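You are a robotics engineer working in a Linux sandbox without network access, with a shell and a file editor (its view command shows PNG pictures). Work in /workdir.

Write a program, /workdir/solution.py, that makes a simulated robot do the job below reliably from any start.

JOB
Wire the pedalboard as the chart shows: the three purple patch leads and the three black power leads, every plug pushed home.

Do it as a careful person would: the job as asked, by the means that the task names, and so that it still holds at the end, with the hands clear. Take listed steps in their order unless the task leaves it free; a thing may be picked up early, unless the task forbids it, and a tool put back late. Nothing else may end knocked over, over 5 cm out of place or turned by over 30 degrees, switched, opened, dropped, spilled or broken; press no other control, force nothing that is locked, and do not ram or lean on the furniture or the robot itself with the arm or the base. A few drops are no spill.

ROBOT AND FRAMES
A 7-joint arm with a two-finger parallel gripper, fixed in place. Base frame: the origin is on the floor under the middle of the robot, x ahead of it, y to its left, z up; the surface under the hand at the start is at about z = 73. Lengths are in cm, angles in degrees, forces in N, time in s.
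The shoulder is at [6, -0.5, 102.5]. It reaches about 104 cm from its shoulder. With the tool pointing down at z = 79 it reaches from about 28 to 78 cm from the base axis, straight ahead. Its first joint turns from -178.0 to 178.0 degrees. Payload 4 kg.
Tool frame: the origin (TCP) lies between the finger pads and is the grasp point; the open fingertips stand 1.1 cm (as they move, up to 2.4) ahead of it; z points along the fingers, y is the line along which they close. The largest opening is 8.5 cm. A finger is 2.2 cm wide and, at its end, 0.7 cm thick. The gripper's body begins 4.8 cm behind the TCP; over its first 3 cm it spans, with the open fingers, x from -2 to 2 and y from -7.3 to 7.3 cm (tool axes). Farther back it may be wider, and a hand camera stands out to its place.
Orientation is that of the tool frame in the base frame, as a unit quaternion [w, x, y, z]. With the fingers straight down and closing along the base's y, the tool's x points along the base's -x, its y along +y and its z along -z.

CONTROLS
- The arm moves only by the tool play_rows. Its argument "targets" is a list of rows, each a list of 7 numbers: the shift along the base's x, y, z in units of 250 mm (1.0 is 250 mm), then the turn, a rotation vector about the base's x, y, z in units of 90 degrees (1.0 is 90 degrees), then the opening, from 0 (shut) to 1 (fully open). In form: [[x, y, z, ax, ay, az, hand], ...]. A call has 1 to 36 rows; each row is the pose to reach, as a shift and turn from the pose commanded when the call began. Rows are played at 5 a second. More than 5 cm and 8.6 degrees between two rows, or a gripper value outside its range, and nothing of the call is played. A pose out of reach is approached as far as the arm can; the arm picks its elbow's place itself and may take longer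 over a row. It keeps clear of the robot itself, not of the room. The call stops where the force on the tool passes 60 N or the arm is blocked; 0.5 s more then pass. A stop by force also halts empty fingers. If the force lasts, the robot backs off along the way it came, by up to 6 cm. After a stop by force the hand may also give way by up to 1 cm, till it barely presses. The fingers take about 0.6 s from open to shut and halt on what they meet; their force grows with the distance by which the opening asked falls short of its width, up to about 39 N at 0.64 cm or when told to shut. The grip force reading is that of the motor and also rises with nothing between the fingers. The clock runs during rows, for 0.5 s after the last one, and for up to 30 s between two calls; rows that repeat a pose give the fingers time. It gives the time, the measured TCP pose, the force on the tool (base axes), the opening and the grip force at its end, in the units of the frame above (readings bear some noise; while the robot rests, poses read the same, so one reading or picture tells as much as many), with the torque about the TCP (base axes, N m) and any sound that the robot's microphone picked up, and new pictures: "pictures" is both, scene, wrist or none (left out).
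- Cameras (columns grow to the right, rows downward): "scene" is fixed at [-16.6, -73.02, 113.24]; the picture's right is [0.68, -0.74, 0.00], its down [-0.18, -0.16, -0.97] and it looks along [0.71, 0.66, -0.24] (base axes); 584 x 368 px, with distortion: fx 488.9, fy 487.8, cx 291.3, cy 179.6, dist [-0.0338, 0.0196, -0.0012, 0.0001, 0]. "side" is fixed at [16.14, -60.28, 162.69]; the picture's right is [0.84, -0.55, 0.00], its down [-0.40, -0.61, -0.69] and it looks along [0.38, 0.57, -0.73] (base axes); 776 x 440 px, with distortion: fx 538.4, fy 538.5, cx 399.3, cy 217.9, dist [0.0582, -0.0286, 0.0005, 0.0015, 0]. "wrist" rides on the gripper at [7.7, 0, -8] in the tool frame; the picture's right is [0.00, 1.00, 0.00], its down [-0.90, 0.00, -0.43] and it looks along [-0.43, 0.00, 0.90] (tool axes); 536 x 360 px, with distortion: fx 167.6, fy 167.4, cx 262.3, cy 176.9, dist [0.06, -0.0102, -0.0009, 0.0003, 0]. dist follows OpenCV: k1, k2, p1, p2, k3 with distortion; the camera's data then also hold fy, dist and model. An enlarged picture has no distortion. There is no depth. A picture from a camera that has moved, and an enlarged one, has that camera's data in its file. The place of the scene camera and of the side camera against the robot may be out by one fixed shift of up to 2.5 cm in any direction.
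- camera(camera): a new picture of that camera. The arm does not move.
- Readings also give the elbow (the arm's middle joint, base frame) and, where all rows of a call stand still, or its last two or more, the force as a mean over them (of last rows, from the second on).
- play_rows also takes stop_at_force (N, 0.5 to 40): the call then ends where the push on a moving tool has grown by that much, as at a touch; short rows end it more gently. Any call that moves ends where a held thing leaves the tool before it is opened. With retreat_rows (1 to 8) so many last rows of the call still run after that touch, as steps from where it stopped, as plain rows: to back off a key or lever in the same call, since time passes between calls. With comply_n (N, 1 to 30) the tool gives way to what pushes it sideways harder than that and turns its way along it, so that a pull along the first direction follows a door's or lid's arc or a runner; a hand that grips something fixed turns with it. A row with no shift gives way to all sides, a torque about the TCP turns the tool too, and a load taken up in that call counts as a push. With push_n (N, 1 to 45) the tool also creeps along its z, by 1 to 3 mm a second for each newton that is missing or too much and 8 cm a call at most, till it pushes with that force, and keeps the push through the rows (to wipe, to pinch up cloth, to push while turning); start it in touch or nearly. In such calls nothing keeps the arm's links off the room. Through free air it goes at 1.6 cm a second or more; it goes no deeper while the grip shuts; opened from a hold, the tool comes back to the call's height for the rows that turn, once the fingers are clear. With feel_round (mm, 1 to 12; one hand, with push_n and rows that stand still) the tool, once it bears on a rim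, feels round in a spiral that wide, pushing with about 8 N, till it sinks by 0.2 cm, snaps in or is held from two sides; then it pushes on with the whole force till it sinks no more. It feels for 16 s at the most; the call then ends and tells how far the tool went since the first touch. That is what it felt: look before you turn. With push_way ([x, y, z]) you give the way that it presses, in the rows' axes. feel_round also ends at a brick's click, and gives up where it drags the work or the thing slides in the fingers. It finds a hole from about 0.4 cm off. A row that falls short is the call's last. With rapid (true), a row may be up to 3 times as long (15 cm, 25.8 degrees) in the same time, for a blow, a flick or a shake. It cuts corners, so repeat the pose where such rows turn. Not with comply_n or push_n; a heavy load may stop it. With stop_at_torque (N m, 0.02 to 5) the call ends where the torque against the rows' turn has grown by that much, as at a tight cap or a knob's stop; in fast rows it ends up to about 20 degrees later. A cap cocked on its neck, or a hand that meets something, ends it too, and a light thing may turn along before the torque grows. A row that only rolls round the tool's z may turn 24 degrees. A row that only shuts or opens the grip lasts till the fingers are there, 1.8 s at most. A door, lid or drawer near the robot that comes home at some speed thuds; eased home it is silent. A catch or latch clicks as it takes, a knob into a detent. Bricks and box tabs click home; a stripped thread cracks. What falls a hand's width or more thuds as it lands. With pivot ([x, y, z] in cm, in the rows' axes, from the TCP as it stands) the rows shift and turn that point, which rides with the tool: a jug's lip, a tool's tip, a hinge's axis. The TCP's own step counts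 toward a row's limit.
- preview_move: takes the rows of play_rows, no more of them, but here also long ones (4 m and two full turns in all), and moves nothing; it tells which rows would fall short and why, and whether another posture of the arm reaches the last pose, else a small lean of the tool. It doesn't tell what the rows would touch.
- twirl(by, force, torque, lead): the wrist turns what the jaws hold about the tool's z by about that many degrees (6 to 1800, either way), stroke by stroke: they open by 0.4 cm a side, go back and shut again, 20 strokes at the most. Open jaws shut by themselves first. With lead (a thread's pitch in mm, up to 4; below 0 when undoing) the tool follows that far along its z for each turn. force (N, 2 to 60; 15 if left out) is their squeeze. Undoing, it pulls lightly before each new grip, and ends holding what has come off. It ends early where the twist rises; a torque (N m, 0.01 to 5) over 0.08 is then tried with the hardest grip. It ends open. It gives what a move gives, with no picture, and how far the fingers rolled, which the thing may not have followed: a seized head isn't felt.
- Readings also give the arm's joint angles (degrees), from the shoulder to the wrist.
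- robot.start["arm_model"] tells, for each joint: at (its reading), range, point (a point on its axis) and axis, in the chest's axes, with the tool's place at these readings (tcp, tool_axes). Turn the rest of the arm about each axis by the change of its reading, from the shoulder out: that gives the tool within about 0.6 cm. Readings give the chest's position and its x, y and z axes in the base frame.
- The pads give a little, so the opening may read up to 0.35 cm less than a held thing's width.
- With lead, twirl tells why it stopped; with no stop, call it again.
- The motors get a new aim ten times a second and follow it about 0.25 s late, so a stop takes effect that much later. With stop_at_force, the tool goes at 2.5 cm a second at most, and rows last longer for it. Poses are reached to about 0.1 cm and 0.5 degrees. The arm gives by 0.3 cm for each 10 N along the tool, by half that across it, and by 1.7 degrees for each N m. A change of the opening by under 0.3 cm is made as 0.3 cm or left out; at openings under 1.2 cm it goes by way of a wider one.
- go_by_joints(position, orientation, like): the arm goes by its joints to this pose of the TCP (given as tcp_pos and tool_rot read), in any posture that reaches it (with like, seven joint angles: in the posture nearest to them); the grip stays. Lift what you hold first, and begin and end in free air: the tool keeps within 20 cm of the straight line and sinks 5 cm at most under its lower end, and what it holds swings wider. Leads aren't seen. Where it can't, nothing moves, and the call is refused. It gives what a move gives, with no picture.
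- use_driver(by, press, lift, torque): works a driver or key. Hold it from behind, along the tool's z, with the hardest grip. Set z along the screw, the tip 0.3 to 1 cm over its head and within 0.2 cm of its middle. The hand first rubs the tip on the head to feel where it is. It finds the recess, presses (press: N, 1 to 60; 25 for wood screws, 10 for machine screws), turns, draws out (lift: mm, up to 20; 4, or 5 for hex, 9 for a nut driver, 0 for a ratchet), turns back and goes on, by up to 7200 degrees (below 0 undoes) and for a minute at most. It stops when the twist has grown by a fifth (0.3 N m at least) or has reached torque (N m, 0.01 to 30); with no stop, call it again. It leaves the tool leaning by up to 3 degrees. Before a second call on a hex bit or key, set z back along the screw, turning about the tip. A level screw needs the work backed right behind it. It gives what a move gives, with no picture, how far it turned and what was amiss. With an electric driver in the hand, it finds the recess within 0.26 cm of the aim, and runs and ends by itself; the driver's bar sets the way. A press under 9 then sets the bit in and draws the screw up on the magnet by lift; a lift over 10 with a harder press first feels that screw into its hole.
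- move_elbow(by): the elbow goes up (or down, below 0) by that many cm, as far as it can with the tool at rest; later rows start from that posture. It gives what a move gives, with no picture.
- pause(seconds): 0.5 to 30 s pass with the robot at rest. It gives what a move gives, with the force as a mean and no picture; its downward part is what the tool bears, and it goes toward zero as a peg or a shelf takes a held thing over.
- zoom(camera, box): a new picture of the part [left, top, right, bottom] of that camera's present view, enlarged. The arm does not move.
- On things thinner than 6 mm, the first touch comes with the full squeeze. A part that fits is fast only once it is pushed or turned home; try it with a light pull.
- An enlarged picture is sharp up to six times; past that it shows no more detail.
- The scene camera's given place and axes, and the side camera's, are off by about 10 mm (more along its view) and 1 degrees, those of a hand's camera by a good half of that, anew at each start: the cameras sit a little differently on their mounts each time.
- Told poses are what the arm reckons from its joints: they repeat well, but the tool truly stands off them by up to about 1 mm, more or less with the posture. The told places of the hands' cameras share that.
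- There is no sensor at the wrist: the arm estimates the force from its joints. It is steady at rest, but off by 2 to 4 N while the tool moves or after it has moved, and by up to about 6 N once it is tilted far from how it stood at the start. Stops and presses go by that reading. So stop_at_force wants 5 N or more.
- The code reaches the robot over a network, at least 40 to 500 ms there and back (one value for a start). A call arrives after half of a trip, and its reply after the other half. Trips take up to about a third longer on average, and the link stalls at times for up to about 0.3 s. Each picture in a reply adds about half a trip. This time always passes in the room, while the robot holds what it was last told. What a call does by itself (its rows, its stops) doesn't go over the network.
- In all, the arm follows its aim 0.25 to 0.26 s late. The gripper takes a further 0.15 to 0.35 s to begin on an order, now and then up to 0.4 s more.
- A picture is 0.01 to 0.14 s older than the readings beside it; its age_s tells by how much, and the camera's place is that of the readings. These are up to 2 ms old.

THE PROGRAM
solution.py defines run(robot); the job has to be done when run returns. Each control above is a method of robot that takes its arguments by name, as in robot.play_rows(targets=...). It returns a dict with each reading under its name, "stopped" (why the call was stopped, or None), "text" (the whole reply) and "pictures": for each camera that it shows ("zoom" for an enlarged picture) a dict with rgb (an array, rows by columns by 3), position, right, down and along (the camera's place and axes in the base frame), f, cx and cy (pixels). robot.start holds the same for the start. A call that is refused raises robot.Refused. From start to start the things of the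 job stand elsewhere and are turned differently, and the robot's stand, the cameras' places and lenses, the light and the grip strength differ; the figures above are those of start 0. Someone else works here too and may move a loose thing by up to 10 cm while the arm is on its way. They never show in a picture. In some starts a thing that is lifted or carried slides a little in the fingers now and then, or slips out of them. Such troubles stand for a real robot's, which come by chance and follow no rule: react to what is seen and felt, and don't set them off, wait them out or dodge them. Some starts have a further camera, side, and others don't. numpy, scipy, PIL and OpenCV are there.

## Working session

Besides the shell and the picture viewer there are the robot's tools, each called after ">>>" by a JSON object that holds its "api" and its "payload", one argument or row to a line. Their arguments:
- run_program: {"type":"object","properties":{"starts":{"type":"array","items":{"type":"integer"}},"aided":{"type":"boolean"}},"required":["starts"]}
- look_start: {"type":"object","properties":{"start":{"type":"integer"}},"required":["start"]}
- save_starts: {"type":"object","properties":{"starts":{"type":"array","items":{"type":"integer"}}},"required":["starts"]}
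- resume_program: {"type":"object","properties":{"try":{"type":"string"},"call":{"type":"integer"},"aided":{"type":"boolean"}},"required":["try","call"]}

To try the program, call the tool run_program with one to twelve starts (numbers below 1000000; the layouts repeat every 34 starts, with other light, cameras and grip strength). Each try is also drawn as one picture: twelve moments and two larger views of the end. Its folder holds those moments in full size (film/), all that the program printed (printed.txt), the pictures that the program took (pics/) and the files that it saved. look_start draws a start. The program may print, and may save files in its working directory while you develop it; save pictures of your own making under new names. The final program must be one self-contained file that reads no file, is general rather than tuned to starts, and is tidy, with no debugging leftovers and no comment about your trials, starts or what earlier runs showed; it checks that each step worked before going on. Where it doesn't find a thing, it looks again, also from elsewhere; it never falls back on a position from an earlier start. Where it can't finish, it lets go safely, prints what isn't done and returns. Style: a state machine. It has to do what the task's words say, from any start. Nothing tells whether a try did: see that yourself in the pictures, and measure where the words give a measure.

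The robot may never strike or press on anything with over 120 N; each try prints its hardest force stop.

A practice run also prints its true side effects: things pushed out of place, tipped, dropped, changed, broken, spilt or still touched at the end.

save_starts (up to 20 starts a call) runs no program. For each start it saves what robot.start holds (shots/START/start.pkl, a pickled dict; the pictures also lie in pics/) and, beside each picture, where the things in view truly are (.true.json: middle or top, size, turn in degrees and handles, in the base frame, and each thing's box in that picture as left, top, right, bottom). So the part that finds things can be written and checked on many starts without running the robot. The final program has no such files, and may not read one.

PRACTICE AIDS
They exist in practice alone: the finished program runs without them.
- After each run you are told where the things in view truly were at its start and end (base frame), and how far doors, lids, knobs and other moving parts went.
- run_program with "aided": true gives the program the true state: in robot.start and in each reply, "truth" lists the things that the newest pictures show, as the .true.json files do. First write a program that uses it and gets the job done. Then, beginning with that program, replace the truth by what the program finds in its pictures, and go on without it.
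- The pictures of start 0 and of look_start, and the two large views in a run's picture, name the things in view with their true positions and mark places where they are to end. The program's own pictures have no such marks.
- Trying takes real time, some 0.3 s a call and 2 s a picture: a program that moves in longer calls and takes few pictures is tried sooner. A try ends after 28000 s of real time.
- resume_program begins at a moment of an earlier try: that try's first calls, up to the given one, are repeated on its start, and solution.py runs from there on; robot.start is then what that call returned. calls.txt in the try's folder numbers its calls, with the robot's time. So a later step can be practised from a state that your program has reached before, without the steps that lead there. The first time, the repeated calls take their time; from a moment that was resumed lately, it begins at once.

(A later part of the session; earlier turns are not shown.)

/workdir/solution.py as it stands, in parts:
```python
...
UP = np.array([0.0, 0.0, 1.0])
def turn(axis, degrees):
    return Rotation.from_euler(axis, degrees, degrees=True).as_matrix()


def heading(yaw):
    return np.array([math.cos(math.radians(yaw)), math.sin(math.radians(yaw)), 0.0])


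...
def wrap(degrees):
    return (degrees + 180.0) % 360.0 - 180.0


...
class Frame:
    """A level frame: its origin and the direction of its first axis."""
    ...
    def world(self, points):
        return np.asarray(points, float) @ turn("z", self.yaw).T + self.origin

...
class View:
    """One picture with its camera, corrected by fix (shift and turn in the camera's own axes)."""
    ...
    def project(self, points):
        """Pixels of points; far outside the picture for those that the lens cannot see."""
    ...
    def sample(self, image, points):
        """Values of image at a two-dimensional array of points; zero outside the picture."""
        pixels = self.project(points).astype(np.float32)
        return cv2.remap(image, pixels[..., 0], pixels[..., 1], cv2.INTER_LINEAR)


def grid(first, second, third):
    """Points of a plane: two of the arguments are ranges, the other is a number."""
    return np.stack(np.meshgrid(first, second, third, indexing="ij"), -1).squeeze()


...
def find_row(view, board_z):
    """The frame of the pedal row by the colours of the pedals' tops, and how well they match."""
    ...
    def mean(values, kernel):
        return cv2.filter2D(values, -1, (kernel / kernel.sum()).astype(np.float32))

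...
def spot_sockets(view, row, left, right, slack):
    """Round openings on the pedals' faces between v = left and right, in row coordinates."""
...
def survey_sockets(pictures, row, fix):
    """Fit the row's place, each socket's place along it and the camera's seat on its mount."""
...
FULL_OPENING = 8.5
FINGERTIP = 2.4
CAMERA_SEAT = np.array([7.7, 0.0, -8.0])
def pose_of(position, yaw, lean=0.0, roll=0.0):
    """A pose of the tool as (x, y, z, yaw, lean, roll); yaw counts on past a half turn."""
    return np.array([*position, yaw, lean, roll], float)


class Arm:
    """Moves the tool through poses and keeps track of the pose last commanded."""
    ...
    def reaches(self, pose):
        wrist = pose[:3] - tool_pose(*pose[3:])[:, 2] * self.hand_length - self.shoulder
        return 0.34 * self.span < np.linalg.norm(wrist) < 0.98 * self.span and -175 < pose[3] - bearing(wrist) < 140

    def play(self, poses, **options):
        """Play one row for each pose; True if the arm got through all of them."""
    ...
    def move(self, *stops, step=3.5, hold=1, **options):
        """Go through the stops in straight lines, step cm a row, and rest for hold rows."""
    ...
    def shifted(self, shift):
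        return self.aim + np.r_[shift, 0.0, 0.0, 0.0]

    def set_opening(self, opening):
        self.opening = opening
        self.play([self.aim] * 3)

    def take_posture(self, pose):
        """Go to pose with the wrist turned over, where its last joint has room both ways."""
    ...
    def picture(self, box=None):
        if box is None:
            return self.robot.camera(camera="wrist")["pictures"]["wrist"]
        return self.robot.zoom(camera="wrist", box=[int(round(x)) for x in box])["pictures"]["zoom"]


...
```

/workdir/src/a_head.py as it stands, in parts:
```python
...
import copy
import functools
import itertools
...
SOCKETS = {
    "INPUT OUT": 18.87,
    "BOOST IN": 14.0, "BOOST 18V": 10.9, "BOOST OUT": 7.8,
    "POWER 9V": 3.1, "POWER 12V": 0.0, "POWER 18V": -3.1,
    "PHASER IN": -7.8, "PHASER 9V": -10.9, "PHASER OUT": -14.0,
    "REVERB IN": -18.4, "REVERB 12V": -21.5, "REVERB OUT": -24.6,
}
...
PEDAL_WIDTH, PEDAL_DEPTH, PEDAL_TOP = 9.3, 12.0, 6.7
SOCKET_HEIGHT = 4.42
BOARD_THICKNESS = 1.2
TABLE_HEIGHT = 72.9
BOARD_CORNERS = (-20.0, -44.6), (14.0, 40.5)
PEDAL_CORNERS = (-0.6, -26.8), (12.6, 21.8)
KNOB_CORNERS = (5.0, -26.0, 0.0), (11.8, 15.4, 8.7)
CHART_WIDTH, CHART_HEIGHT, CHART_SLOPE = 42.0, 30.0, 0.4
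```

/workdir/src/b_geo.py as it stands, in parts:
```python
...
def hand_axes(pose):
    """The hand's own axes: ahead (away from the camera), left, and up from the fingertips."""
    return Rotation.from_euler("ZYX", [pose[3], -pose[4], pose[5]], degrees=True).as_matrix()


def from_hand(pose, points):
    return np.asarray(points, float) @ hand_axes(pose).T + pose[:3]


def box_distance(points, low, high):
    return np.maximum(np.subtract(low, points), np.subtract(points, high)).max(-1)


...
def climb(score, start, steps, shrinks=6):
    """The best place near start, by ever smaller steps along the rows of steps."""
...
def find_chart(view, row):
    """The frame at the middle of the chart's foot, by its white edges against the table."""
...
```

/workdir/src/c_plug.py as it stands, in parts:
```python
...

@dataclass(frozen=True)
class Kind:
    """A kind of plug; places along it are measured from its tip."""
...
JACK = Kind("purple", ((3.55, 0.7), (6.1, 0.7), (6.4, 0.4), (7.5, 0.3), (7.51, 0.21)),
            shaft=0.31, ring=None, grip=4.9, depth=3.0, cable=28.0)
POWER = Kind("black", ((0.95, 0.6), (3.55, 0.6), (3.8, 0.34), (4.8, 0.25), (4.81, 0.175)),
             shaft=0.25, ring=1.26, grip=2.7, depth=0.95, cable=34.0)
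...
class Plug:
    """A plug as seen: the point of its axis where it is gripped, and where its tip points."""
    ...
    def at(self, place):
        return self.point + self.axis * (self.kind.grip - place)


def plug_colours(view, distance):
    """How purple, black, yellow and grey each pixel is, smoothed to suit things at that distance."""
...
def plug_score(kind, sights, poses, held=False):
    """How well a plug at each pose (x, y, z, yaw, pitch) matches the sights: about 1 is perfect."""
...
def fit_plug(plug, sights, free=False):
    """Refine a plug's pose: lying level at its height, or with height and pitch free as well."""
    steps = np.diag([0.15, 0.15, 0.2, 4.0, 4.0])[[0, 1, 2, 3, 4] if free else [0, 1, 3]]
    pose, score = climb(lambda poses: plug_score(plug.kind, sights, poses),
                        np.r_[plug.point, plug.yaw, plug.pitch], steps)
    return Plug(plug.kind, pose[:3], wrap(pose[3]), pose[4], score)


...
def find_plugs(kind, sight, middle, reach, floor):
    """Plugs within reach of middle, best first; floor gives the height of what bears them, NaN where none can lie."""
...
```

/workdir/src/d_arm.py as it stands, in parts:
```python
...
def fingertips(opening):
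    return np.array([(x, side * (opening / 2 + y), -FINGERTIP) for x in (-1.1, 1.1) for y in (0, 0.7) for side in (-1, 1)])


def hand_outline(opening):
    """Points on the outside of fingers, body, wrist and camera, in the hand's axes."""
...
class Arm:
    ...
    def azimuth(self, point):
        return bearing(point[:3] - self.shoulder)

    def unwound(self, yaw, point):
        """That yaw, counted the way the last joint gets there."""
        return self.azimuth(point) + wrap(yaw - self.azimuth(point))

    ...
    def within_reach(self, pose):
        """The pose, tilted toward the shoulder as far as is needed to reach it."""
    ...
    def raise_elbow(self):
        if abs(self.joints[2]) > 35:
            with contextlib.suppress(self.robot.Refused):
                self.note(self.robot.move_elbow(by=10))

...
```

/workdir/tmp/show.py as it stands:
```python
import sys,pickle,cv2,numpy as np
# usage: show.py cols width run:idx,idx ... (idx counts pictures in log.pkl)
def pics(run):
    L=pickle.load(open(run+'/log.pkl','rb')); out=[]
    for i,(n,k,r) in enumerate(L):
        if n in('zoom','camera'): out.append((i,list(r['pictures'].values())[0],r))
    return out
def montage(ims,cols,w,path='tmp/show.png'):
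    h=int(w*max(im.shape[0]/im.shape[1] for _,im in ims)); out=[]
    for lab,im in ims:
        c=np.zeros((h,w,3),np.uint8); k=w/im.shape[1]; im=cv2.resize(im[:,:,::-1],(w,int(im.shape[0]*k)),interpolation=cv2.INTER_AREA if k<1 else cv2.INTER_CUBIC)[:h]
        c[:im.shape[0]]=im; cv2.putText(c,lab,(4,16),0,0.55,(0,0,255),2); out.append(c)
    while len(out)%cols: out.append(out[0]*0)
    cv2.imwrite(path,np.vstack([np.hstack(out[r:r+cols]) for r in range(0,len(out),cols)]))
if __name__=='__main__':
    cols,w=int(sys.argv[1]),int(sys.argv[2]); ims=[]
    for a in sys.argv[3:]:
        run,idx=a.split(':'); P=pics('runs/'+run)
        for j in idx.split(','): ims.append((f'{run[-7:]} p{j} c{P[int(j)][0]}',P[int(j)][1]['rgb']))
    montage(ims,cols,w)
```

View /workdir/tmp/show.png

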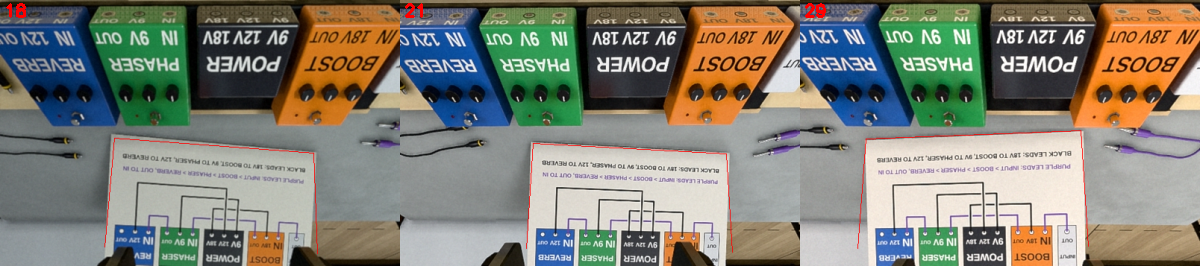

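```bash
cd /workdir && cat > src/e_bench.py <<'E'
# ---------------------------------------------------------------- the bench

class Bench:
    """The board with its pedals, the chart, the plugs already home, and where leads lie about."""

    def __init__(self, row):
        self.row = row
        self.sides = dict(SOCKETS)
        self.chart = Frame(row.world([19.0, -4.0, -BOARD_THICKNESS]), row.yaw)
        self.plugged = {}
        (front, right), (back, left) = BOARD_CORNERS
        self.cells = grid(np.arange(front, back, 0.25), np.arange(right, left, 0.25), 0.3)
        self.clutter = np.zeros(self.cells.shape[:2], bool)

    def socket(self, name):
        return self.row.world([0.0, self.sides[name], SOCKET_HEIGHT])

    def seated(self, kind, name):
        """A plug as it stands when it is home in that socket."""
        return Plug(kind, self.socket(name) + heading(self.row.yaw) * (kind.depth - kind.grip), self.row.yaw)

    def floor(self, points):
        """The height of board or table under points; NaN under the pedals and the chart."""
        local = self.row.local(points)[..., :2]
        heights = self.row.origin[2] - BOARD_THICKNESS * (box_distance(local, *BOARD_CORNERS) > 0)
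        chart = box_distance(self.chart.local(points)[..., :2], (0, -CHART_WIDTH / 2), (25, CHART_WIDTH / 2))
        return np.where((box_distance(local, *PEDAL_CORNERS) < 0) | (chart < -1), np.nan, heights)

    def clearance(self, points):
        """How far the nearest of the points stays from pedals, knobs, chart and the plugs in their sockets."""
        local, chart = self.row.local(points), self.chart.local(points)
        chart[..., 0] -= CHART_SLOPE * chart[..., 2]
        half = CHART_WIDTH / 2
        distances = [box_distance(local, (*PEDAL_CORNERS[0], -2), (*PEDAL_CORNERS[1], PEDAL_TOP)),
                     box_distance(local, *KNOB_CORNERS),
                     box_distance(chart, (0, -half, 0), (14, half, CHART_HEIGHT)) - 1.0]
        for name, kind in self.plugged.items():
            low, high = ((0, self.sides[name], SOCKET_HEIGHT) + sign * np.array([0, 0.7, 0.7]) for sign in (-1, 1))
            distances.append(box_distance(local, low - [kind.length - kind.depth, 0, 0], high))
        return float(np.min(distances))

    def note_clutter(self, sight):
        view, colours = sight
        points = self.row.world(self.cells)
        seen = view.sample(np.ones(view.rgb.shape[:2], np.float32), points) > 0.99
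        self.clutter[seen] = view.sample(np.maximum(colours["purple"], colours["black"]), points)[seen] > 0.5

    def room(self, points):
        """How far each of the points is from any lead seen on the board, from the pedals and from the board's edge."""
        bare = ~self.clutter & (box_distance(self.cells[..., :2], *PEDAL_CORNERS) > 0)
        distance = cv2.distanceTransform(np.pad(bare, 1).astype(np.uint8), cv2.DIST_L2, 3) * 0.25
        index = np.round((self.row.local(points) - self.cells[0, 0])[..., :2] / 0.25).astype(int) + 1
        index = np.clip(index, 0, np.array(distance.shape) - 1)
        return distance[index[..., 0], index[..., 1]]


# ---------------------------------------------------------------- planning a grasp

@dataclass
class Grasp:
    """How to take a plug; a true grasp holds it square in the jaws, fit to be pushed home."""
    pose: np.ndarray
    opening: float
    held: Plug
    true: bool

    @property
    def hover(self):
        return np.r_[from_hand(self.pose, [0.0, 0.0, 7.0]), self.pose[3:]]


def grasp_styles():
    """Ways to set the jaws on a plug as (skew, lean, roll, shift along it, spare opening), the plainest first."""
    styles = itertools.product([flip + skew for flip in (0, 180) for skew in (0, 20, -20, 35, -35, 48, -48)],
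                               (0, 10, -10, 18, -18, 25, -25, 32, -32), (0, 7, -7), (0.0, -1.0, 1.0), (1.7, 0.9))
    return sorted(styles, key=lambda s: abs(wrap(2 * s[0])) / 50 + (abs(s[0]) > 90) * 0.7 + abs(s[1]) / 20
                  + abs(s[2]) / 8 + abs(s[3]) * 0.9 + (s[4] < 1) * 0.3)


def set_jaws(plug, style, arm, bench):
    """The grasp of that style, or None where the arm cannot reach it or the hand would not fit."""
    skew, lean, roll, shift, spare = style
    kind, slant = plug.kind, math.radians(abs(wrap(2 * skew)) / 2)
    facing = 1 if abs(skew) < 90 else -1
    opening = 2 * kind.radius / math.cos(slant) + 2.2 * math.tan(slant) + spare
    point = plug.at(kind.grip + shift)
    pose = pose_of(point, arm.unwound(plug.yaw + skew, point), facing * plug.pitch + lean, roll)
    tips = from_hand(pose, fingertips(opening))
    floor = bench.floor(tips)
    if np.isnan(floor).any():
        return None
    rise = max(FINGERTIP - 0.7, (floor + 0.04 - tips[:, 2]).max() / hand_axes(pose)[2, 2])
    pose[:3] = from_hand(pose, [0.0, 0.0, rise])
    pads = from_hand(pose, grid([-1.1, 1.1], [-kind.radius, kind.radius], -FINGERTIP))
    held = Plug(kind, np.array([facing * shift, 0.0, -rise]), 90.0 - 90.0 * facing, -facing * lean)
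    grasp = Grasp(pose, opening, held, not any(style[:4]) and rise < FINGERTIP - 0.35 and -20 < plug.pitch < 20)
    if pads[..., 2].min(0).max() > point[2] - 0.25 or not arm.reaches(pose) or not arm.reaches(grasp.hover):
        return None
    outline = hand_outline(opening)
    swept = np.vstack([from_hand(pose, outline + height * UP) for height in (0.0, 1.5, 3.0, 5.0, 7.0)])
    return grasp if bench.clearance(swept) > 0.25 else None


def in_the_way(plug, grasp, sights):
    """The share of the ground that the fingers cross in which other leads lie."""
    sideways = np.linspace(0.0, grasp.opening / 2 + 0.85, 12)
    points = from_hand(grasp.pose, grid(np.linspace(-1.25, 1.25, 11), np.r_[-sideways, sideways], 0.3 - FINGERTIP))
    beside = np.abs((points - plug.point) @ heading(plug.yaw + 90)) > plug.kind.radius + 0.25
    covered = [view.sample(np.maximum(colours["purple"], colours["black"]), points) > 0.6 for view, colours in sights]
    return float(np.all(covered, 0)[beside].mean())


def plan_grasp(plug, sights, arm, bench, skip=0):
    """The plainest grasp with bare ground under the fingers, else the least hindered; skip passes over so many."""
    options = []
    for style in grasp_styles():
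        grasp = set_jaws(plug, style, arm, bench)
        if grasp is not None:
            options.append((max(in_the_way(plug, grasp, sights), 0.02), len(options), grasp))
            if sum(share <= 0.02 for share, _, _ in options) > skip or len(options) > 150:
                break
    return sorted(options)[min(skip, len(options) - 1)][2] if options else None


E
cat > src/f_job.py <<'E'
# ---------------------------------------------------------------- the job

@dataclass
class Link:
    """One line of the chart: the socket that is plugged first, and the other."""
    kind: Kind
    first: str
    second: str
    tries: int = 0


def chart_links():
    """The links in an order that leaves bare board beside each first socket for the lead's other plug."""
    return [Link(JACK, "PHASER IN", "BOOST OUT"), Link(POWER, "POWER 9V", "PHASER 9V"),
            Link(POWER, "POWER 12V", "REVERB 12V"), Link(JACK, "PHASER OUT", "REVERB IN"),
            Link(POWER, "POWER 18V", "BOOST 18V"), Link(JACK, "BOOST IN", "INPUT OUT")]


WIDE_BOX = (97, 0, 427, 195)
HAND_BOX = (204, 160, 324, 290)
CARRY_HEIGHT = 11.5
SIGHTING_GAP = 1.5
HARDEST_PUSH = 24.0
MOST_TRIES = 10


class Job:
    """The state machine: each state is a method that returns the next one."""

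    def __init__(self, robot):
        self.arm = Arm(robot)
        self.fix = np.zeros(6)
        self.bench = None
        self.links = chart_links()
        self.link = None
        self.loose = []
        self.expected = None
        self.plug = None
        self.grasp = None
        self.held = None
        self.failed_grasps = 0

    def run(self):
        state = self.find_board
        while state is not None:
            state = state()

    def say(self, *words):
        print(*words)

    # ---- moving and looking

    @property
    def row(self):
        return self.bench.row

    @property
    def anchored(self):
        return self.link.first in self.bench.plugged

    @property
    def socket(self):
        return self.link.second if self.anchored else self.link.first

    @property
    def side(self):
        return math.copysign(1.0, SOCKETS[self.link.second] - SOCKETS[self.link.first])

    def over(self, u, v, h, yaw=0.0, lean=0.0):
        return pose_of(self.row.world([u, v, h]), self.row.yaw + yaw, lean)

    def raised(self, pose, height):
        return self.arm.within_reach(np.r_[pose[:2], max(pose[2], self.row.origin[2] + height), pose[3:]])

    def travel(self, pose):
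        """Go to pose through free air, over whatever stands between."""
        outline = hand_outline(max(self.arm.opening, self.arm.width))
        for height in (0, 14, 22, 30, 38):
            stops = [self.raised(self.arm.aim, height), self.raised(pose, height), pose] if height else [pose]
            way = np.vstack([np.linspace(a, b, 12) for a, b in zip([self.arm.aim, *stops], stops)])[2:-2]
            if min(self.bench.clearance(from_hand(step, outline)) for step in way) > 1.0:
                break
        if self.arm.move(*stops):
            return True
        self.arm.move(self.raised(self.arm.aim, 22))
        return self.arm.take_posture(self.raised(pose, 22)) and self.arm.move(pose)

    def look(self, point, distance=28.0, aside=0.0, breadth=None):
        """A sight of point from that distance: a wide one, or one that spans breadth."""
        outward = self.arm.azimuth(point)
        outline = hand_outline(max(self.arm.opening, self.arm.width))
        for farther, (yaw, lean) in itertools.product((0, 5, 10), [(self.row.yaw, 0), *((outward, lean) for lean in range(0, 55, 6))]):
            pose = pose_of(point, yaw, lean)
            pose[:3] = from_hand(pose, np.array([-0.1, aside / distance, 1.0]) * (distance + farther) - CAMERA_SEAT)
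            if self.arm.reaches(pose, spare=1.0) and self.bench.clearance(from_hand(pose, outline)) > 2.0:
                self.travel(pose)
                break
        box = WIDE_BOX
        if breadth is not None:
            x, y, z = (point - from_hand(self.arm.pose, CAMERA_SEAT)) @ hand_axes(self.arm.pose) @ turn("y", -25.5)
            middle = np.clip(np.array([268, 180]) - 168 * np.array([y, x]) / z, (100, 60), (436, 140))
            half = min(56.0, 84 * breadth / -z) * np.array([1.0, 1.0])
            box = (*(middle - half), *(middle + half))
        view = View(self.arm.picture(box), self.fix)
        sight = view, plug_colours(view, np.linalg.norm(point - view.position))
        if breadth is None:
            self.bench.note_clutter(sight)
        return sight

    def search(self, point, distance=28.0):
        """Look around point and bring the list of loose plugs up to date."""
        sight = self.look(point, distance)
        view = sight[0]
        found = [plug for kind in (JACK, POWER) for plug in find_plugs(kind, sight, point, 30.0, self.bench.floor)]
        size = np.array(view.rgb.shape[1::-1])

        def in_plain_view(plug):
            return (np.linalg.norm(plug.point - point) < 0.7 * distance
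                    and box_distance(view.project([plug.at(0), plug.at(plug.kind.length)]), (0, 0), size).max() < 0)

        def in_socket(plug):
            return any(np.linalg.norm(view.project(plug.point) - view.project(self.bench.seated(kind, name).point))
                       < 1.6 * view.focal[0] / distance for name, kind in self.bench.plugged.items())

        kept = [old for old in self.loose if not in_plain_view(old)
                and all(np.linalg.norm(old.point - new.point) > 2.0 for new in found)]
        self.loose = kept + [plug for plug in found if not in_socket(plug)]

    def search_everywhere(self):
        for u, v in ((-9, -24), (10, -34), (23, -32), (-9, -2), (-9, 22), (10, 30), (24, 28)):
            self.search(self.row.world([u, v, 0.0]))

    def in_hand(self):
        """Measure how the plug sits in the jaws; None if it is not seen there."""
        view = View(self.arm.picture(HAND_BOX), self.fix)
        sights = [(view.in_hand(self.arm.pose), plug_colours(view, 12.0))]
        kind, known = self.held.kind, np.r_[self.held.point, self.held.yaw, self.held.pitch]

        def score(poses):
            change = (poses - known) / [1.0, 1.0, 0.5, 1.0, 10.0]
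            return plug_score(kind, sights, poses, held=True) - 0.1 * np.sqrt((change ** 2).sum(1) + 0.01)

        starts = known + grid(np.arange(-1.5, 1.6, 0.15), np.arange(-0.6, 0.61, 0.2), np.arange(-24, 25, 4)).reshape(-1, 3) @ np.eye(5)[[0, 2, 4]]
        pose, quality = climb(score, starts[np.argmax(score(starts))], np.diag([0.1, 0.05, 0.1, 0, 2.0])[[0, 1, 2, 4]])
        self.say("   in hand", np.round(pose - known, 2), round(quality, 2), self.arm.width)
        return view, (Plug(kind, pose[:3], pose[3], pose[4], quality) if quality > 0.45 else None)

    def gripping(self):
        return abs(self.arm.width - (2 * self.link.kind.radius - 0.1)) < 0.22

    # ---- getting to know the bench

    def find_board(self):
        arm = self.arm
        arm.move(pose_of([*arm.aim[:2], max(arm.aim[2], 116.0)], arm.aim[3]))
        for x, y, yaw in ((45, 16, 20), (45, -10, 0), (30, 35, 45), (55, 10, 10), (35, 10, 20)):
            if arm.take_posture(arm.within_reach(pose_of([x, y, 116.0], yaw))):
                row, score = find_row(View(arm.picture()), TABLE_HEIGHT + BOARD_THICKNESS)
                if score > 0.5:
                    self.bench = Bench(row)
                    return self.feel_board
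        return self.finish

    def feel_board(self):
        """Touch the bare board with the shut fingers to learn its height."""
        self.arm.opening = 0.0
        self.travel(self.arm.within_reach(self.over(4, -4, 30)))
        row, score = find_row(View(self.arm.picture()), self.row.origin[2])
        if score > 0.5:
            self.bench = Bench(row)
        self.look(self.row.world([-8.0, -3.0, 0.0]))
        spots = self.row.world([(u, v, 0.0) for u in (-6, -9) for v in (-3, 2, -9, 8)])
        spot = spots[np.argmax(np.minimum(self.bench.room(spots), 3.5))]
        self.arm.move(pose_of(spot + 9 * UP, self.row.yaw), pose_of(spot + (FINGERTIP + 1.5) * UP, self.row.yaw))
        if not self.arm.move(self.arm.shifted(-3.0 * UP), step=0.25, stop_at_force=7):
            self.row.origin[2] = self.arm.pose[2] - FINGERTIP - 0.05
        self.arm.move(self.arm.shifted(6 * UP))
        return self.survey_row

    def survey_row(self):
        """Sight the sockets from several sides; this also tells how the camera sits on the hand."""
        self.arm.opening = FULL_OPENING
        for back in (0.0, 2.0):
            pictures = []
            for u, v, h, yaw in ((-6, 13, 9, 0), (-4, 3, 9, -40), (-10, -3, 14, 0), (-4, -9, 9, 40), (-6, -19, 9, 0)):
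                self.arm.move(self.over(u - back, v, h + back, yaw))
                pictures.append(self.arm.picture((112, 130, 412, 330)))
            survey = survey_sockets(pictures, self.row, self.fix)
            if survey is not None:
                self.fix, self.bench.row, self.bench.sides = survey[:3]
                self.say("row", np.round(self.row.origin, 2), round(self.row.yaw, 1), np.round(survey[3:], 3))
                return self.survey_leads
        return self.finish

    def survey_leads(self):
        self.arm.opening = 3.0
        self.travel(self.arm.within_reach(self.over(2, -4, 30, lean=30)))
        self.bench.chart = find_chart(View(self.arm.picture(WIDE_BOX), self.fix), self.row) or self.bench.chart
        self.search_everywhere()
        self.say("chart", np.round(self.row.local(self.bench.chart.origin)), "plugs",
                 [(p.kind.colour[0], *np.round(self.row.local(p.point)[:2]).astype(int).tolist()) for p in self.loose])
        return self.choose_link

    # ---- one plug after the other

    def choose_link(self):
        waiting = [link for link in self.links if link.tries < MOST_TRIES
                   and not (link.first in self.bench.plugged and link.second in self.bench.plugged)]
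        if not waiting:
            return self.inspect
        self.link, self.expected, self.failed_grasps = waiting[0], None, 0
        return self.choose_plug

    def partner(self, plug):
        """The other plug of a lead that still lies folded."""
        return next((other for other in self.loose if other is not plug and other.kind is plug.kind
                     and np.linalg.norm(other.point - plug.point) < 5.5 and abs(wrap(other.yaw - plug.yaw)) < 20), None)

    def best_plug(self):
        kind = self.link.kind
        plugs = [plug for plug in self.loose if plug.kind is kind]
        if self.anchored:
            root = self.bench.seated(kind, self.link.first).at(kind.length)
            plugs = [plug for plug in plugs if np.linalg.norm(plug.at(kind.length) - root) < kind.cable + 1.5]

        def cost(plug):
            partner = self.partner(plug)
            if self.expected is not None:
                return np.linalg.norm(plug.point - self.expected) + 30 * (self.anchored and partner is not None)
            wrong_hand = partner is not None and self.side * (partner.point - plug.point) @ heading(plug.yaw + 90) < 0
            return np.linalg.norm(plug.point - self.row.world([-12.0, 0.0, 0.0])) + 6 * wrong_hand

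        return min(plugs, key=cost, default=None)

    def choose_plug(self):
        """Pick the plug for the next socket, from a fresh look at where it should be."""
        self.link.tries += 1
        if self.link.tries > MOST_TRIES:
            return self.choose_link
        self.arm.raise_elbow()
        known = self.best_plug()
        spot = self.expected if self.expected is not None else known and known.point
        if spot is not None:
            self.search(spot)
        if self.best_plug() is None:
            self.search_everywhere()
        self.plug = self.best_plug()
        return self.choose_plug if self.plug is None else self.measure_plug

    def measure_plug(self):
        """Fix the plug in space from two sides, and plan the grasp."""
        first = self.look(self.plug.point, 23.0, 4.5, breadth=15.0)
        sights = [first, self.look(self.plug.point, 23.0, -4.5, breadth=15.0)]
        level = fit_plug(self.plug, sights)
        free = fit_plug(level, sights, free=True)
        plug = free if abs(free.pitch) > 3 or abs(free.point[2] - level.point[2]) > 0.25 else level
        self.say(self.socket, "plug", np.round(self.row.local(plug.point), 1), round(wrap(plug.yaw - self.row.yaw)),
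                 "free", round(free.point[2] - level.point[2], 2), round(free.pitch), round(plug.score, 2))
        if plug.score < 0.5:
            return self.choose_plug
        self.grasp = plan_grasp(plug, sights, self.arm, self.bench, self.failed_grasps)
        if self.grasp is None:
            self.say("   no grasp")
            self.expected = (self.partner(self.plug) or self.plug).point
            return self.choose_plug
        self.loose.remove(self.plug)
        self.plug = plug
        return self.take_plug

    def take_plug(self):
        arm, grasp = self.arm, self.grasp
        arm.opening = grasp.opening
        self.expected = self.plug.point
        if not self.travel(grasp.hover):
            self.failed_grasps += 1
            self.say("   hover not reached")
            return self.choose_plug
        view = View(arm.picture((190, 125, 340, 240)), self.fix)
        again = fit_plug(self.plug, [(view, plug_colours(view, 19.0))])
        if again.score < 0.4 or np.linalg.norm(again.point - self.plug.point) > 0.5:
            self.say("   moved", round(again.score, 2), np.round(again.point - self.plug.point, 2))
            return self.choose_plug
        arm.move(grasp.pose + 0.2 * (grasp.hover - grasp.pose))
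        arm.move(grasp.pose, step=0.5, stop_at_force=12)
        short = np.linalg.norm(arm.pose[:3] - grasp.pose[:3])
        if short < 0.5:
            arm.set_opening(0.0)
        self.say("   grasp", grasp.true, np.round(grasp.pose[3:] - [self.plug.yaw, 0, 0]), "short", round(short, 2), "width", arm.width, np.round(arm.force))
        if not self.gripping():
            self.failed_grasps += 1
            arm.set_opening(grasp.opening)
            arm.move(grasp.hover)
            return self.choose_plug
        self.failed_grasps = 0
        self.held = dataclasses.replace(grasp.held, point=grasp.held.point + (grasp.pose[:3] - arm.pose[:3]) @ hand_axes(arm.pose) * UP)
        arm.move(grasp.hover)
        if not grasp.true:
            return self.put_down
        self.in_hand()
        return self.bring if self.anchored else self.lay_out

    def put_down(self):
        """Lay the held plug on bare board, where it can be taken true."""
        arm, kind = self.arm, self.link.kind
        spots = self.row.world(grid(np.arange(-16.0, 9.0, 2.0), np.arange(-40.0, 37.0, 2.0), kind.radius).reshape(-1, 3))
        here = from_hand(arm.pose, self.held.point)
        cost = np.linalg.norm(spots - here, axis=1) - 15 * np.minimum(self.bench.room(spots), 5.0)
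        if self.anchored:
            root = self.bench.seated(kind, self.link.first).at(kind.length)
            cost += 100 * (np.linalg.norm(spots - root, axis=1) > kind.cable - 6)
        facing = 1 if self.held.yaw == 0 else -1
        for spot, twist, share in itertools.product(spots[np.argsort(cost)[:80]], (0, 30, -30, 60, -60, 90, -90, 130, -130), (1.0, 0.0)):
            pose = pose_of(spot, arm.aim[3] + twist, -facing * self.held.pitch * share)
            pose[:3] -= from_hand(pose, self.held.point) - spot
            lowest = from_hand(pose, [*fingertips(2.6), *(self.held.at(place) - 0.3 * UP for place in (0, kind.length))])
            pose[2] += max(0.0, self.row.origin[2] + 0.1 - lowest[:, 2].min()) + 0.05
            lying = Plug(kind, spot, pose[3] + self.held.yaw)
            again = pose_of(spot + 9 * UP, arm.unwound(lying.yaw, spot))
            points = np.vstack([from_hand(pose, hand_outline(3.0)), from_hand(again, hand_outline(3.0) - 7 * UP), lying.at(-1.0)])
            if (arm.reaches(pose, 1.0) and arm.reaches(again, 3.0) and abs(again[3] - arm.azimuth(spot)) < 110
                    and self.bench.clearance(points) > 1.0):
                break
        self.say("   put down", np.round(self.row.local(spot)), round(wrap(lying.yaw - self.row.yaw)))
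        arm.move(self.raised(arm.aim, CARRY_HEIGHT + 1), self.raised(pose, CARRY_HEIGHT + 1), pose + np.r_[1.5 * UP, 0, 0, 0], step=3.0)
        arm.move(pose, step=0.5, stop_at_force=10)
        arm.set_opening(2.8)
        arm.move(self.raised(arm.aim, CARRY_HEIGHT))
        self.held, self.expected = None, spot
        return self.choose_plug

    def before_socket(self, gap):
        """The pose that holds the plug's tip that far before the socket."""
        pose = pose_of(np.zeros(3), self.row.yaw, -self.held.pitch)
        pose[:3] = self.bench.socket(self.socket) - gap * heading(self.row.yaw) - from_hand(pose, self.held.at(0))
        return pose

    def lay_out(self):
        """Lift the lead till it hangs, and lower it toward its socket so that the free plug lies on bare board."""
        arm, kind = self.arm, self.link.kind
        end = self.raised(self.before_socket(SIGHTING_GAP), CARRY_HEIGHT)
        hang = kind.cable + kind.length - 0.5
        first, last = self.row.local(arm.aim[:3]), self.row.local(end[:3])
        landing = np.array([-11.0, last[1] + self.side * (hang - 10.0), 0.0])
        above = landing[0] + 6.0
        turned = arm.aim[3] - self.row.yaw
        stops = [self.over(*first[:2], height, turned) for height in (20.0, hang + 7)]
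        stops += [self.over(above, first[1], hang + 7, turned / 2), self.over(above, landing[1], hang + 7)]
        arm.move(*map(arm.within_reach, stops), step=3.0)
        arm.play([arm.aim] * 4)
        self.loose = [plug for plug in self.loose if np.linalg.norm(plug.point - self.plug.point) > 6]
        if not self.gripping():
            return self.lost
        arc = [self.over(above + (last[0] - above) * math.sin(angle), landing[1] + (last[1] - landing[1]) * math.sin(angle),
                         last[2] + (hang + 1.0 - last[2]) * math.cos(angle)) for angle in np.linspace(0, math.pi / 2, 10)]
        arm.move(*map(arm.within_reach, arc[:-1]), end, step=2.0)
        self.expected = self.row.world(landing - [0, 5 * self.side, 0])
        return self.plug_in if self.gripping() else self.lost

    def bring(self):
        """Carry the second plug over the leads already in place."""
        self.arm.move(self.raised(self.arm.aim, CARRY_HEIGHT), self.raised(self.before_socket(SIGHTING_GAP), CARRY_HEIGHT), step=3.0)
        return self.plug_in if self.gripping() else self.lost

    def lost(self):
        """The plug has left the jaws."""
        self.say("   lost", self.arm.width)
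        self.expected = self.row.world([*self.row.local(self.arm.pose[:3])[:2] - [5.0, 0.0], 0.0])
        self.held = None
        self.arm.set_opening(3.0)
        self.arm.move(self.raised(self.arm.aim, 16))
        return self.choose_plug

    def plug_in(self):
        arm, kind, ahead = self.arm, self.link.kind, heading(self.row.yaw)
        for sideways, upward in ((0, 0), (0, 0.2), (0, -0.2), (0.2, 0), (-0.2, 0)):
            arm.move(self.before_socket(SIGHTING_GAP), step=2.0)
            view, held = self.in_hand()
            if not self.gripping():
                return self.lost
            self.held = held or self.held
            side = self.bench.sides[self.socket]
            spots = spot_sockets(view, self.row, side, side, 0.8)
            self.say("   socket", [np.round(spot - [0, side, SOCKET_HEIGHT], 2)[1:] for spot in spots])
            nudge = np.r_[sideways * heading(self.row.yaw + 90) + upward * UP, 0, 0, 0]
            arm.move(self.before_socket(0.5) + nudge)
            if self.push_home():
                self.bench.plugged[self.socket] = kind
                arm.set_opening(arm.width + 0.7)
                arm.move(self.raised(arm.aim, CARRY_HEIGHT + 2), step=2.0)
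                self.held = None
                return self.check_plug
        arm.move(self.before_socket(SIGHTING_GAP), step=2.0)
        arm.move(self.raised(arm.aim, CARRY_HEIGHT))
        return self.put_down

    def push_home(self):
        """Push straight ahead, a little harder each time, till the plug snaps in; else back off."""
        arm, kind = self.arm, self.link.kind
        ahead = np.r_[heading(self.row.yaw), 0, 0, 0]
        start, rest = arm.aim.copy(), arm.force.copy()
        face = self.before_socket(0.0)
        arm.sounds = ""
        arm.play([start + ahead * distance for distance in np.arange(0.25, kind.depth + 0.6, 0.25)], stop_at_force=9)
        trace = []
        for _ in range(16):
            depth, push = (arm.pose - face) @ ahead, (rest - arm.force) @ ahead[:3]
            trace.append((round(float(depth), 2), round(float(push))))
            if "snap" in arm.sounds or push > HARDEST_PUSH or depth < kind.depth - 2.0 or depth > kind.depth + 0.4:
                break
            arm.play([arm.aim + 0.15 * ahead] * 3)
        home = "snap" in arm.sounds
        self.say("   push", home, trace)
        arm.play([arm.aim - ahead * ((arm.aim - arm.pose) @ ahead - 0.1)] * 2)
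        if not home:
            arm.move(start, step=0.5)
        return home

    def check_plug(self):
        name = list(self.bench.plugged)[-1]
        self.say("   seat", self.seat(name))
        if name == self.link.second:
            return self.choose_link
        self.failed_grasps = 0
        return self.choose_plug

    def seat(self, name):
        seated = self.bench.seated(self.bench.plugged[name], name)
        sight = self.look(seated.point, 23.0, breadth=13.0)
        seen = fit_plug(seated, [sight])
        return np.round(self.row.local(seen.point) - self.row.local(seated.point), 2), round(seen.score, 2)

    def inspect(self):
        self.search(self.row.world([-8.0, -2.0, 0.0]), 32.0)
        return self.finish

    def finish(self):
        if self.bench is not None:
            self.arm.move(self.raised(self.arm.aim, 28))
        plugged = self.bench.plugged if self.bench is not None else {}
        missing = [name for link in self.links for name in (link.first, link.second) if name not in plugged]
        print(f"Not plugged: {', '.join(missing)}." if missing else "All six leads are plugged in.")


def run(robot):
    Job(robot).run()
E
sed -i 's/^import functools$/import dataclasses\nimport functools/' src/a_head.py
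sed -i 's/^@dataclass\nclass Plug/X/' src/c_plug.py
python3 - <<'E'
s=open('/workdir/src/c_plug.py').read()
s=s.replace('@dataclass\nclass Plug','@dataclass(eq=False)\nclass Plug')
open('/workdir/src/c_plug.py','w').write(s)
E
cat > src/z_dev.py <<'E'


# DEV recorder
import pickle as _pk, builtins as _bi, traceback as _tb
_LOG=[]; _TXT=[]
def print(*a):
    _TXT.append('[%d %.0fs] '%(len(_LOG),next((r['time_s'] for _,_,r in _LOG[::-1] if isinstance(r,dict) and 'time_s' in r),0))+' '.join(str(x) for x in a))
class _Rec:
    def __init__(s,r): s._r=r; s.start=r.start; s.Refused=r.Refused; _LOG.append(('start',{},r.start))
    def __getattr__(s,n):
        def call(**k):
            try: rep=getattr(s._r,n)(**k)
            except s.Refused as e:
                _LOG.append((n,k,str(e))); print('REFUSED',n,e); raise
            _LOG.append((n,k,rep))
            if n=='play_rows' and (rep['stopped'] and 'as much as was asked' not in rep['stopped'] or 'out of reach' in rep['text']):
                print('!!',rep['stopped'],[l for l in rep['text'].split('\n') if 'out of reach' in l],rep['joint angles'])
            if rep.get('heard') and rep['heard']!='snap': print('heard',rep['heard'])
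            return rep
        return call
def run(robot):
    r=_Rec(robot); job=None
    try:
        job=Job(r); job.run()
    except Exception: print(_tb.format_exc())
    finally:
        if job is not None and job.bench is not None:
            _pk.dump(dict(origin=job.row.origin,yaw=job.row.yaw,fix=job.fix,sides=job.bench.sides,chart=(job.bench.chart.origin,job.bench.chart.yaw)),open('state.pkl','wb'))
        for _,_,rep in _LOG:
            if isinstance(rep,dict):
                for p in rep.get('pictures',{}).values(): p['jpg']=cv2.imencode('.jpg',p.pop('rgb')[:,:,::-1],[cv2.IMWRITE_JPEG_QUALITY,97,cv2.IMWRITE_JPEG_SAMPLING_FACTOR,cv2.IMWRITE_JPEG_SAMPLING_FACTOR_444])[1]
        _pk.dump(_LOG,open('log.pkl','wb')); open('notes.txt','w').write('\n'.join(_TXT)+'\n'); _bi.print(_TXT[-1][-300:])
E
python3 - <<'E'
s=open('/workdir/tmp/show.py').read()
s=s.replace("        if n in('zoom','camera'): out.append((i,list(r['pictures'].values())[0],r))","""        if n in('zoom','camera') and isinstance(r,dict):
            p=list(r['pictures'].values())[0]
            if 'rgb' not in p: p['rgb']=cv2.imdecode(p['jpg'],1)[:,:,::-1].copy()
            out.append((i,p,r))""")
s=s.replace("""for j in idx.split(','): ims.append((f'{run[-7:]} p{j} c{P[int(j)][0]}',P[int(j)][1]['rgb']))""","""for j in idx.split(','):
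            lo,_,hi=j.partition('-'); sel=[p for p in P if int(lo)<=p[0]<=int(hi)] if hi else [[p for p in P if p[0]<=int(lo)][-1]]
            ims+=[(f'{run.split("start")[1]} c{p[0]}',p[1]['rgb']) for p in sel]""")
open('/workdir/tmp/show.py','w').write(s)
E
cat > build.sh <<'E'
#!/bin/bash
cd /workdir; cat src/[a-y]_*.py > solution.py; [ "$1" = final ] || cat src/z_dev.py >> solution.py; python3 -m py_compile solution.py && python3 -m pyflakes solution.py 2>/dev/null; wc -l solution.py
E
chmod +x build.sh; ./build.sh; df -h /workdir | tail -1; du -sh runs
```

```text
1205 solution.py
/dev/vda        252G  1.7G   80G   3% /
195M	runs
```

>>> {"api": "run_program", "payload": {
  "starts": [0]
}}

```text
start 0: the program ran to its end; ended at 2632 s after 1559 calls; force stops 0; side effects: pedal deck was pushed out of place; picture: runs/012_start0/film.png
truly, at the start (base frame, cm): purple patch lead middle [74.1, 40.4, 73.3]; purple jack plug middle [70.8, 29.9, 73.6], turned 151.0 degrees; purple jack plug middle [67.1, 31.9, 73.6], turned 151.0 degrees; purple patch lead middle [44.2, 37.0, 74.5]; purple jack plug middle [55.1, 38.9, 74.8], turned -91.0 degrees; purple jack plug middle [55.0, 34.7, 74.8], turned -91.0 degrees; purple patch lead middle [33.8, 22.8, 74.5]; purple jack plug middle [35.7, 12.0, 74.8], turned 179.0 degrees; purple jack plug middle [31.5, 12.0, 74.8], turned 179.0 degrees; black power lead middle [33.0, -15.3, 74.5]; black power plug middle [31.1, -4.1, 74.8], turned -1.0 degrees; black power plug middle [35.3, -4.2, 74.8], turned -1.0 degrees; black power lead middle [68.6, -38.9, 73.3]; black power plug middle [71.4, -27.8, 73.6], turned -25.0 degrees; black power plug middle [75.2, -29.6, 73.6], turned -25.0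 degrees; black power lead middle [43.5, -29.0, 74.5]
truly, at the end (base frame, cm): purple patch lead middle [73.3, 37.6, 73.3]; purple jack plug middle [71.1, 27.8, 73.6], turned 153.0 degrees; purple jack plug middle [69.5, 26.9, 73.6], turned 167.0 degrees; purple patch lead middle [34.3, 20.6, 79.8]; purple jack plug middle [32.9, 28.3, 78.1], turned -150.0 degrees; purple jack plug middle [38.2, 4.9, 74.9], turned -2.0 degrees; purple patch lead middle [40.3, 43.5, 76.1]; purple jack plug middle [51.9, 39.0, 78.1], turned -151.0 degrees; purple jack plug middle [38.4, 31.3, 78.1], turned -151.0 degrees; black power lead middle [36.5, 43.1, 75.7]; black power plug middle [47.5, 37.3, 78.1], turned -150.0 degrees; black power plug middle [35.3, 30.4, 78.1], turned -153.0 degrees; black power lead middle [68.6, -38.9, 73.3]; black power plug middle [71.4, -27.8, 73.6], turned -25.0 degrees; black power plug middle [75.2, -29.6, 73.6], turned -25.0 degrees; black power lead middle [30.8, 39.0, 76.3]
[1560 2632s] Not plugged: REVERB IN, POWER 18V, BOOST 18V, BOOST IN, INPUT OUT.
```

```bash
cd /workdir && wc -l runs/012_start0/notes.txt && cut -c1-230 runs/012_start0/notes.txt | head -90
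```

```text
341 runs/012_start0/notes.txt
[21 47s] row [46.97  6.58 74.11] -1.4 [8.0e-03 3.2e+01]
[37 79s] chart [21. -7. -1.] plugs [('b', 8, -33), ('b', 8, -38), ('b', 25, -35), ('b', -16, -12), ('b', -11, -12), ('p', -16, 7), ('p', -11, 7), ('p', 6, 33), ('p', 6, 28), ('p', 20, 27), ('p', 24, 25)]
[44 90s] PHASER IN plug [-15.5   6.8   0.7] -89 free 0.08 -2 0.9
[49 100s]    grasp True [0. 0. 0.] short 0.07 width 1.29 [ 2. -0.  2.]
[51 102s]    in hand [0.02 0.05 0.05 0.   4.08] 0.7 1.29
[56 119s]    in hand [0.03 0.06 0.03 0.   1.94] 0.8 1.29
[56 119s]    socket [array([0.01, 0.02])]
[58 122s]    push False [(0.27, 1)]
[62 126s]    in hand [0.01 0.05 0.02 0.   0.7 ] 0.8 1.29
[62 126s]    socket [array([0.03, 0.02])]
[77 148s]    push False [(1.26, -1), (1.23, 2), (1.23, 6), (1.24, 9), (1.27, 11), (1.31, 14), (1.41, 15), (1.45, 18), (1.49, 19), (1.63, 19), (1.64, 21), (1.79, 23), (1.93, 23), (1.96, 25)]
[81 154s]    in hand [-0.03 -0.1   0.01  0.    0.75] 0.82 1.29
[81 154s]    socket [array([-0.04,  0.12])]
[83 157s]    push False [(0.18, 0)]
[87 161s]    in hand [-0.02  0.04 -0.01  0.    0.15] 0.81 1.29
[87 161s]    socket [array([-0.02,  0.09])]
[89 165s]    push False [(0.28, 0)]
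[93 169s]    in hand [ 0.01 -0.02 -0.01  0.    0.23] 0.83 1.29
[93 169s]    socket [array([-0.02,  0.1 ])]
[95 172s]    push False [(0.19, -1)]
[99 178s]    put down [-8. -6.  1.] 0
[110 194s] PHASER IN plug [-7.8 -6.3  1. ] 8 free 0.35 -7 0.93
[115 203s]    grasp True [-0. -7.  0.] short 0.03 width 1.29 [-1.  1. -1.]
[117 204s]    in hand [-0.15 -0.02 -0.02  0.    1.59] 0.8 1.29
[122 220s]    in hand [-0.15  0.04 -0.02  0.    0.77] 0.8 1.29
[122 220s]    socket [array([-0.  ,  0.06])]
[135 240s]    push True [(1.97, 1), (1.97, 3), (1.98, 6), (1.98, 9), (1.99, 11), (2.04, 13), (2.07, 14), (2.58, 11), (2.66, 8), (2.82, 8), (2.94, 8), (3.12, 8)]
[140 247s]    seat (array([0.23, 0.01, 0.  ]), 0.91)
[147 257s] BOOST OUT plug [-12.3   4.8   0.7] 54 free 0.12 1 0.9
[152 267s]    grasp True [0. 0. 0.] short 0.06 width 1.29 [ 0. -1.  3.]
[154 269s]    in hand [ 0.06 -0.01  0.03  0.    2.26] 0.77 1.29
[157 275s]    in hand [0.03 0.07 0.04 0.   2.69] 0.8 1.29
[157 275s]    socket [array([0.02, 0.06])]
[159 278s]    push False [(0.34, 1)]
[163 282s]    in hand [-0.   -0.04 -0.01  0.    0.92] 0.82 1.29
[163 282s]    socket [array([-0.  ,  0.08])]
[181 309s]    push False [(1.16, -1), (1.16, 2), (1.17, 4), (1.18, 7), (1.19, 9), (1.2, 11), (1.22, 14), (1.23, 16), (1.27, 18), (1.66, 15), (1.71, 16), (1.75, 18), (2.1, 15), (2.1, 16), (2.11, 19), (2.12, 21)]
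[185 314s]    in hand [-0.    0.    0.04  0.    1.84] 0.81 1.29
[185 314s]    socket [array([0.01, 0.14])]
[187 318s]    push False [(0.3, 1)]
[191 322s]    in hand [ 0.01  0.   -0.    0.    0.9 ] 0.83 1.29
[191 322s]    socket [array([0.  , 0.08])]
[193 325s]    push False [(0.35, 1)]
[197 329s]    in hand [ 0.02 -0.01  0.01  0.    0.72] 0.84 1.29
[197 329s]    socket []
[199 333s]    push False [(0.33, 1)]
[203 339s]    put down [-8. 10.  1.] 0
[214 356s] BOOST OUT plug [-7.8  9.7  0.7] 37 free 0.07 2 0.88
[219 365s]    grasp True [0. 0. 0.] short 0.03 width 1.36 [ 1. -2.  1.]
[221 366s]    in hand [-0.01  0.02  0.03  0.    1.68] 0.72 1.36
[224 372s]    in hand [0.06 0.01 0.06 0.   2.67] 0.8 1.36
[224 372s]    socket [array([0.01, 0.14])]
[242 398s]    push True [(1.54, 0), (1.54, 4), (1.54, 6), (1.55, 9), (1.62, 10), (1.85, 6), (1.88, 9), (1.97, 10), (2.15, 9), (2.16, 11), (2.32, 11), (2.34, 13), (2.38, 14), (2.45, 15), (3.02, 10), (3.12, 11)]
[247 405s]    seat (array([0.2 , 0.02, 0.  ]), 0.88)
[253 413s] POWER 9V plug [-15.4 -11.9   0.6] 89 free 0.03 -2 0.92
[258 424s]    grasp False [ 0. 10.  0.] short 0.04 width 1.12 [2. 0. 2.]
[259 426s]    put down [ -6. -14.   1.] 29
[270 445s] POWER 9V plug [ -5.9 -14.1   0.6] 30 free 0.16 -2 0.87
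[275 454s]    grasp True [-0.  0.  0.] short 0.03 width 1.12 [ 1. -0.  2.]
[277 455s]    in hand [ 0.   -0.    0.07  0.    2.17] 0.91 1.12
[282 471s]    in hand [ 0.01 -0.02  0.09  0.    2.68] 0.95 1.09
[282 471s]    socket [array([-0.  ,  0.22])]
[296 491s]    push True [(0.35, 1), (0.37, 4), (0.39, 6), (0.54, 5), (0.58, 6), (0.61, 9), (0.62, 11), (0.82, 12), (0.85, 13), (0.88, 15), (0.9, 16), (0.94, 18), (1.31, 15)]
[301 499s]    seat (array([0.31, 0.01, 0.  ]), 1.01)
[308 509s] PHASER 9V plug [-12.1 -16.2   0.6] -68 free -0.02 -1 0.99
[313 519s]    grasp True [0. 0. 0.] short 0.07 width 1.12 [-0. -0.  1.]
[315 520s]    in hand [-0.1   0.06  0.08  0.    2.84] 0.98 1.12
[318 527s]    in hand [-0.01  0.01  0.09  0.    2.45] 0.95 1.12
[318 527s]    socket [array([-0.02,  0.25])]
[328 542s]    push True [(0.51, 2), (0.54, 5), (0.56, 6), (0.6, 8), (0.78, 8), (0.82, 9), (0.86, 11), (0.91, 13), (1.28, 9)]
[333 549s]    seat (array([ 0.24, -0.01,  0.  ]), 0.87)
[340 561s] POWER 12V plug [ 13.5 -10.7   2.2] -179 free 1.59 6 0.26
[346 568s] POWER 12V plug [12.8 -9.4  1.7] -89 free 1.05 -19 0.48
[352 576s] POWER 12V plug [  7.9 -33.5   0.6] 0 free 0.05 -1 0.92
[357 584s]    grasp True [-0.  0.  0.] short 0.02 width 1.12 [ 0. -1.  2.]
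[359 586s]    in hand [0.02 0.02 0.05 0.   1.94] 0.94 1.12
[364 601s]    in hand [-0.01  0.01  0.07  0.    2.96] 0.97 1.09
[364 601s]    socket [array([0.01, 0.25])]
[376 619s]    push True [(0.35, 1), (0.36, 2), (0.37, 5), (0.5, 7), (0.54, 8), (0.62, 12), (0.65, 13), (0.81, 12), (0.86, 14), (0.91, 14), (1.32, 10)]
[381 626s]    seat (array([0.34, 0.02, 0.  ]), 1.0)
[388 637s] REVERB 12V plug [-11.7 -19.5   0.6] -67 free 0.07 -1 0.99
[393 647s]    grasp True [-0.  0.  0.] short 0.02 width 1.12 [-1.  0.  3.]
[395 648s]    in hand [-0.07  0.03  0.07  0.    2.95] 0.98 1.12
[398 654s]    in hand [ 0.01 -0.01  0.1   0.    2.33] 0.96 1.12
[398 654s]    socket [array([-0.04,  0.27])]
[408 669s]    push True [(0.58, 3), (0.6, 5), (0.65, 9), (0.67, 10), (0.81, 9), (0.85, 10), (0.88, 11), (0.93, 12), (1.32, 9)]
[413 677s]    seat (array([0.37, 0.03, 0.  ]), 1.01)
[420 688s] PHASER OUT plug [ 5.7 32.5  0.7] 0 free 0.01 0 0.96
[425 697s]    grasp True [-0.  0.  0.] short 0.08 width 1.29 [-1. -1.  0.]
[427 698s]    in hand [-0.08  0.02  0.01  0.    1.17] 0.77 1.29
```

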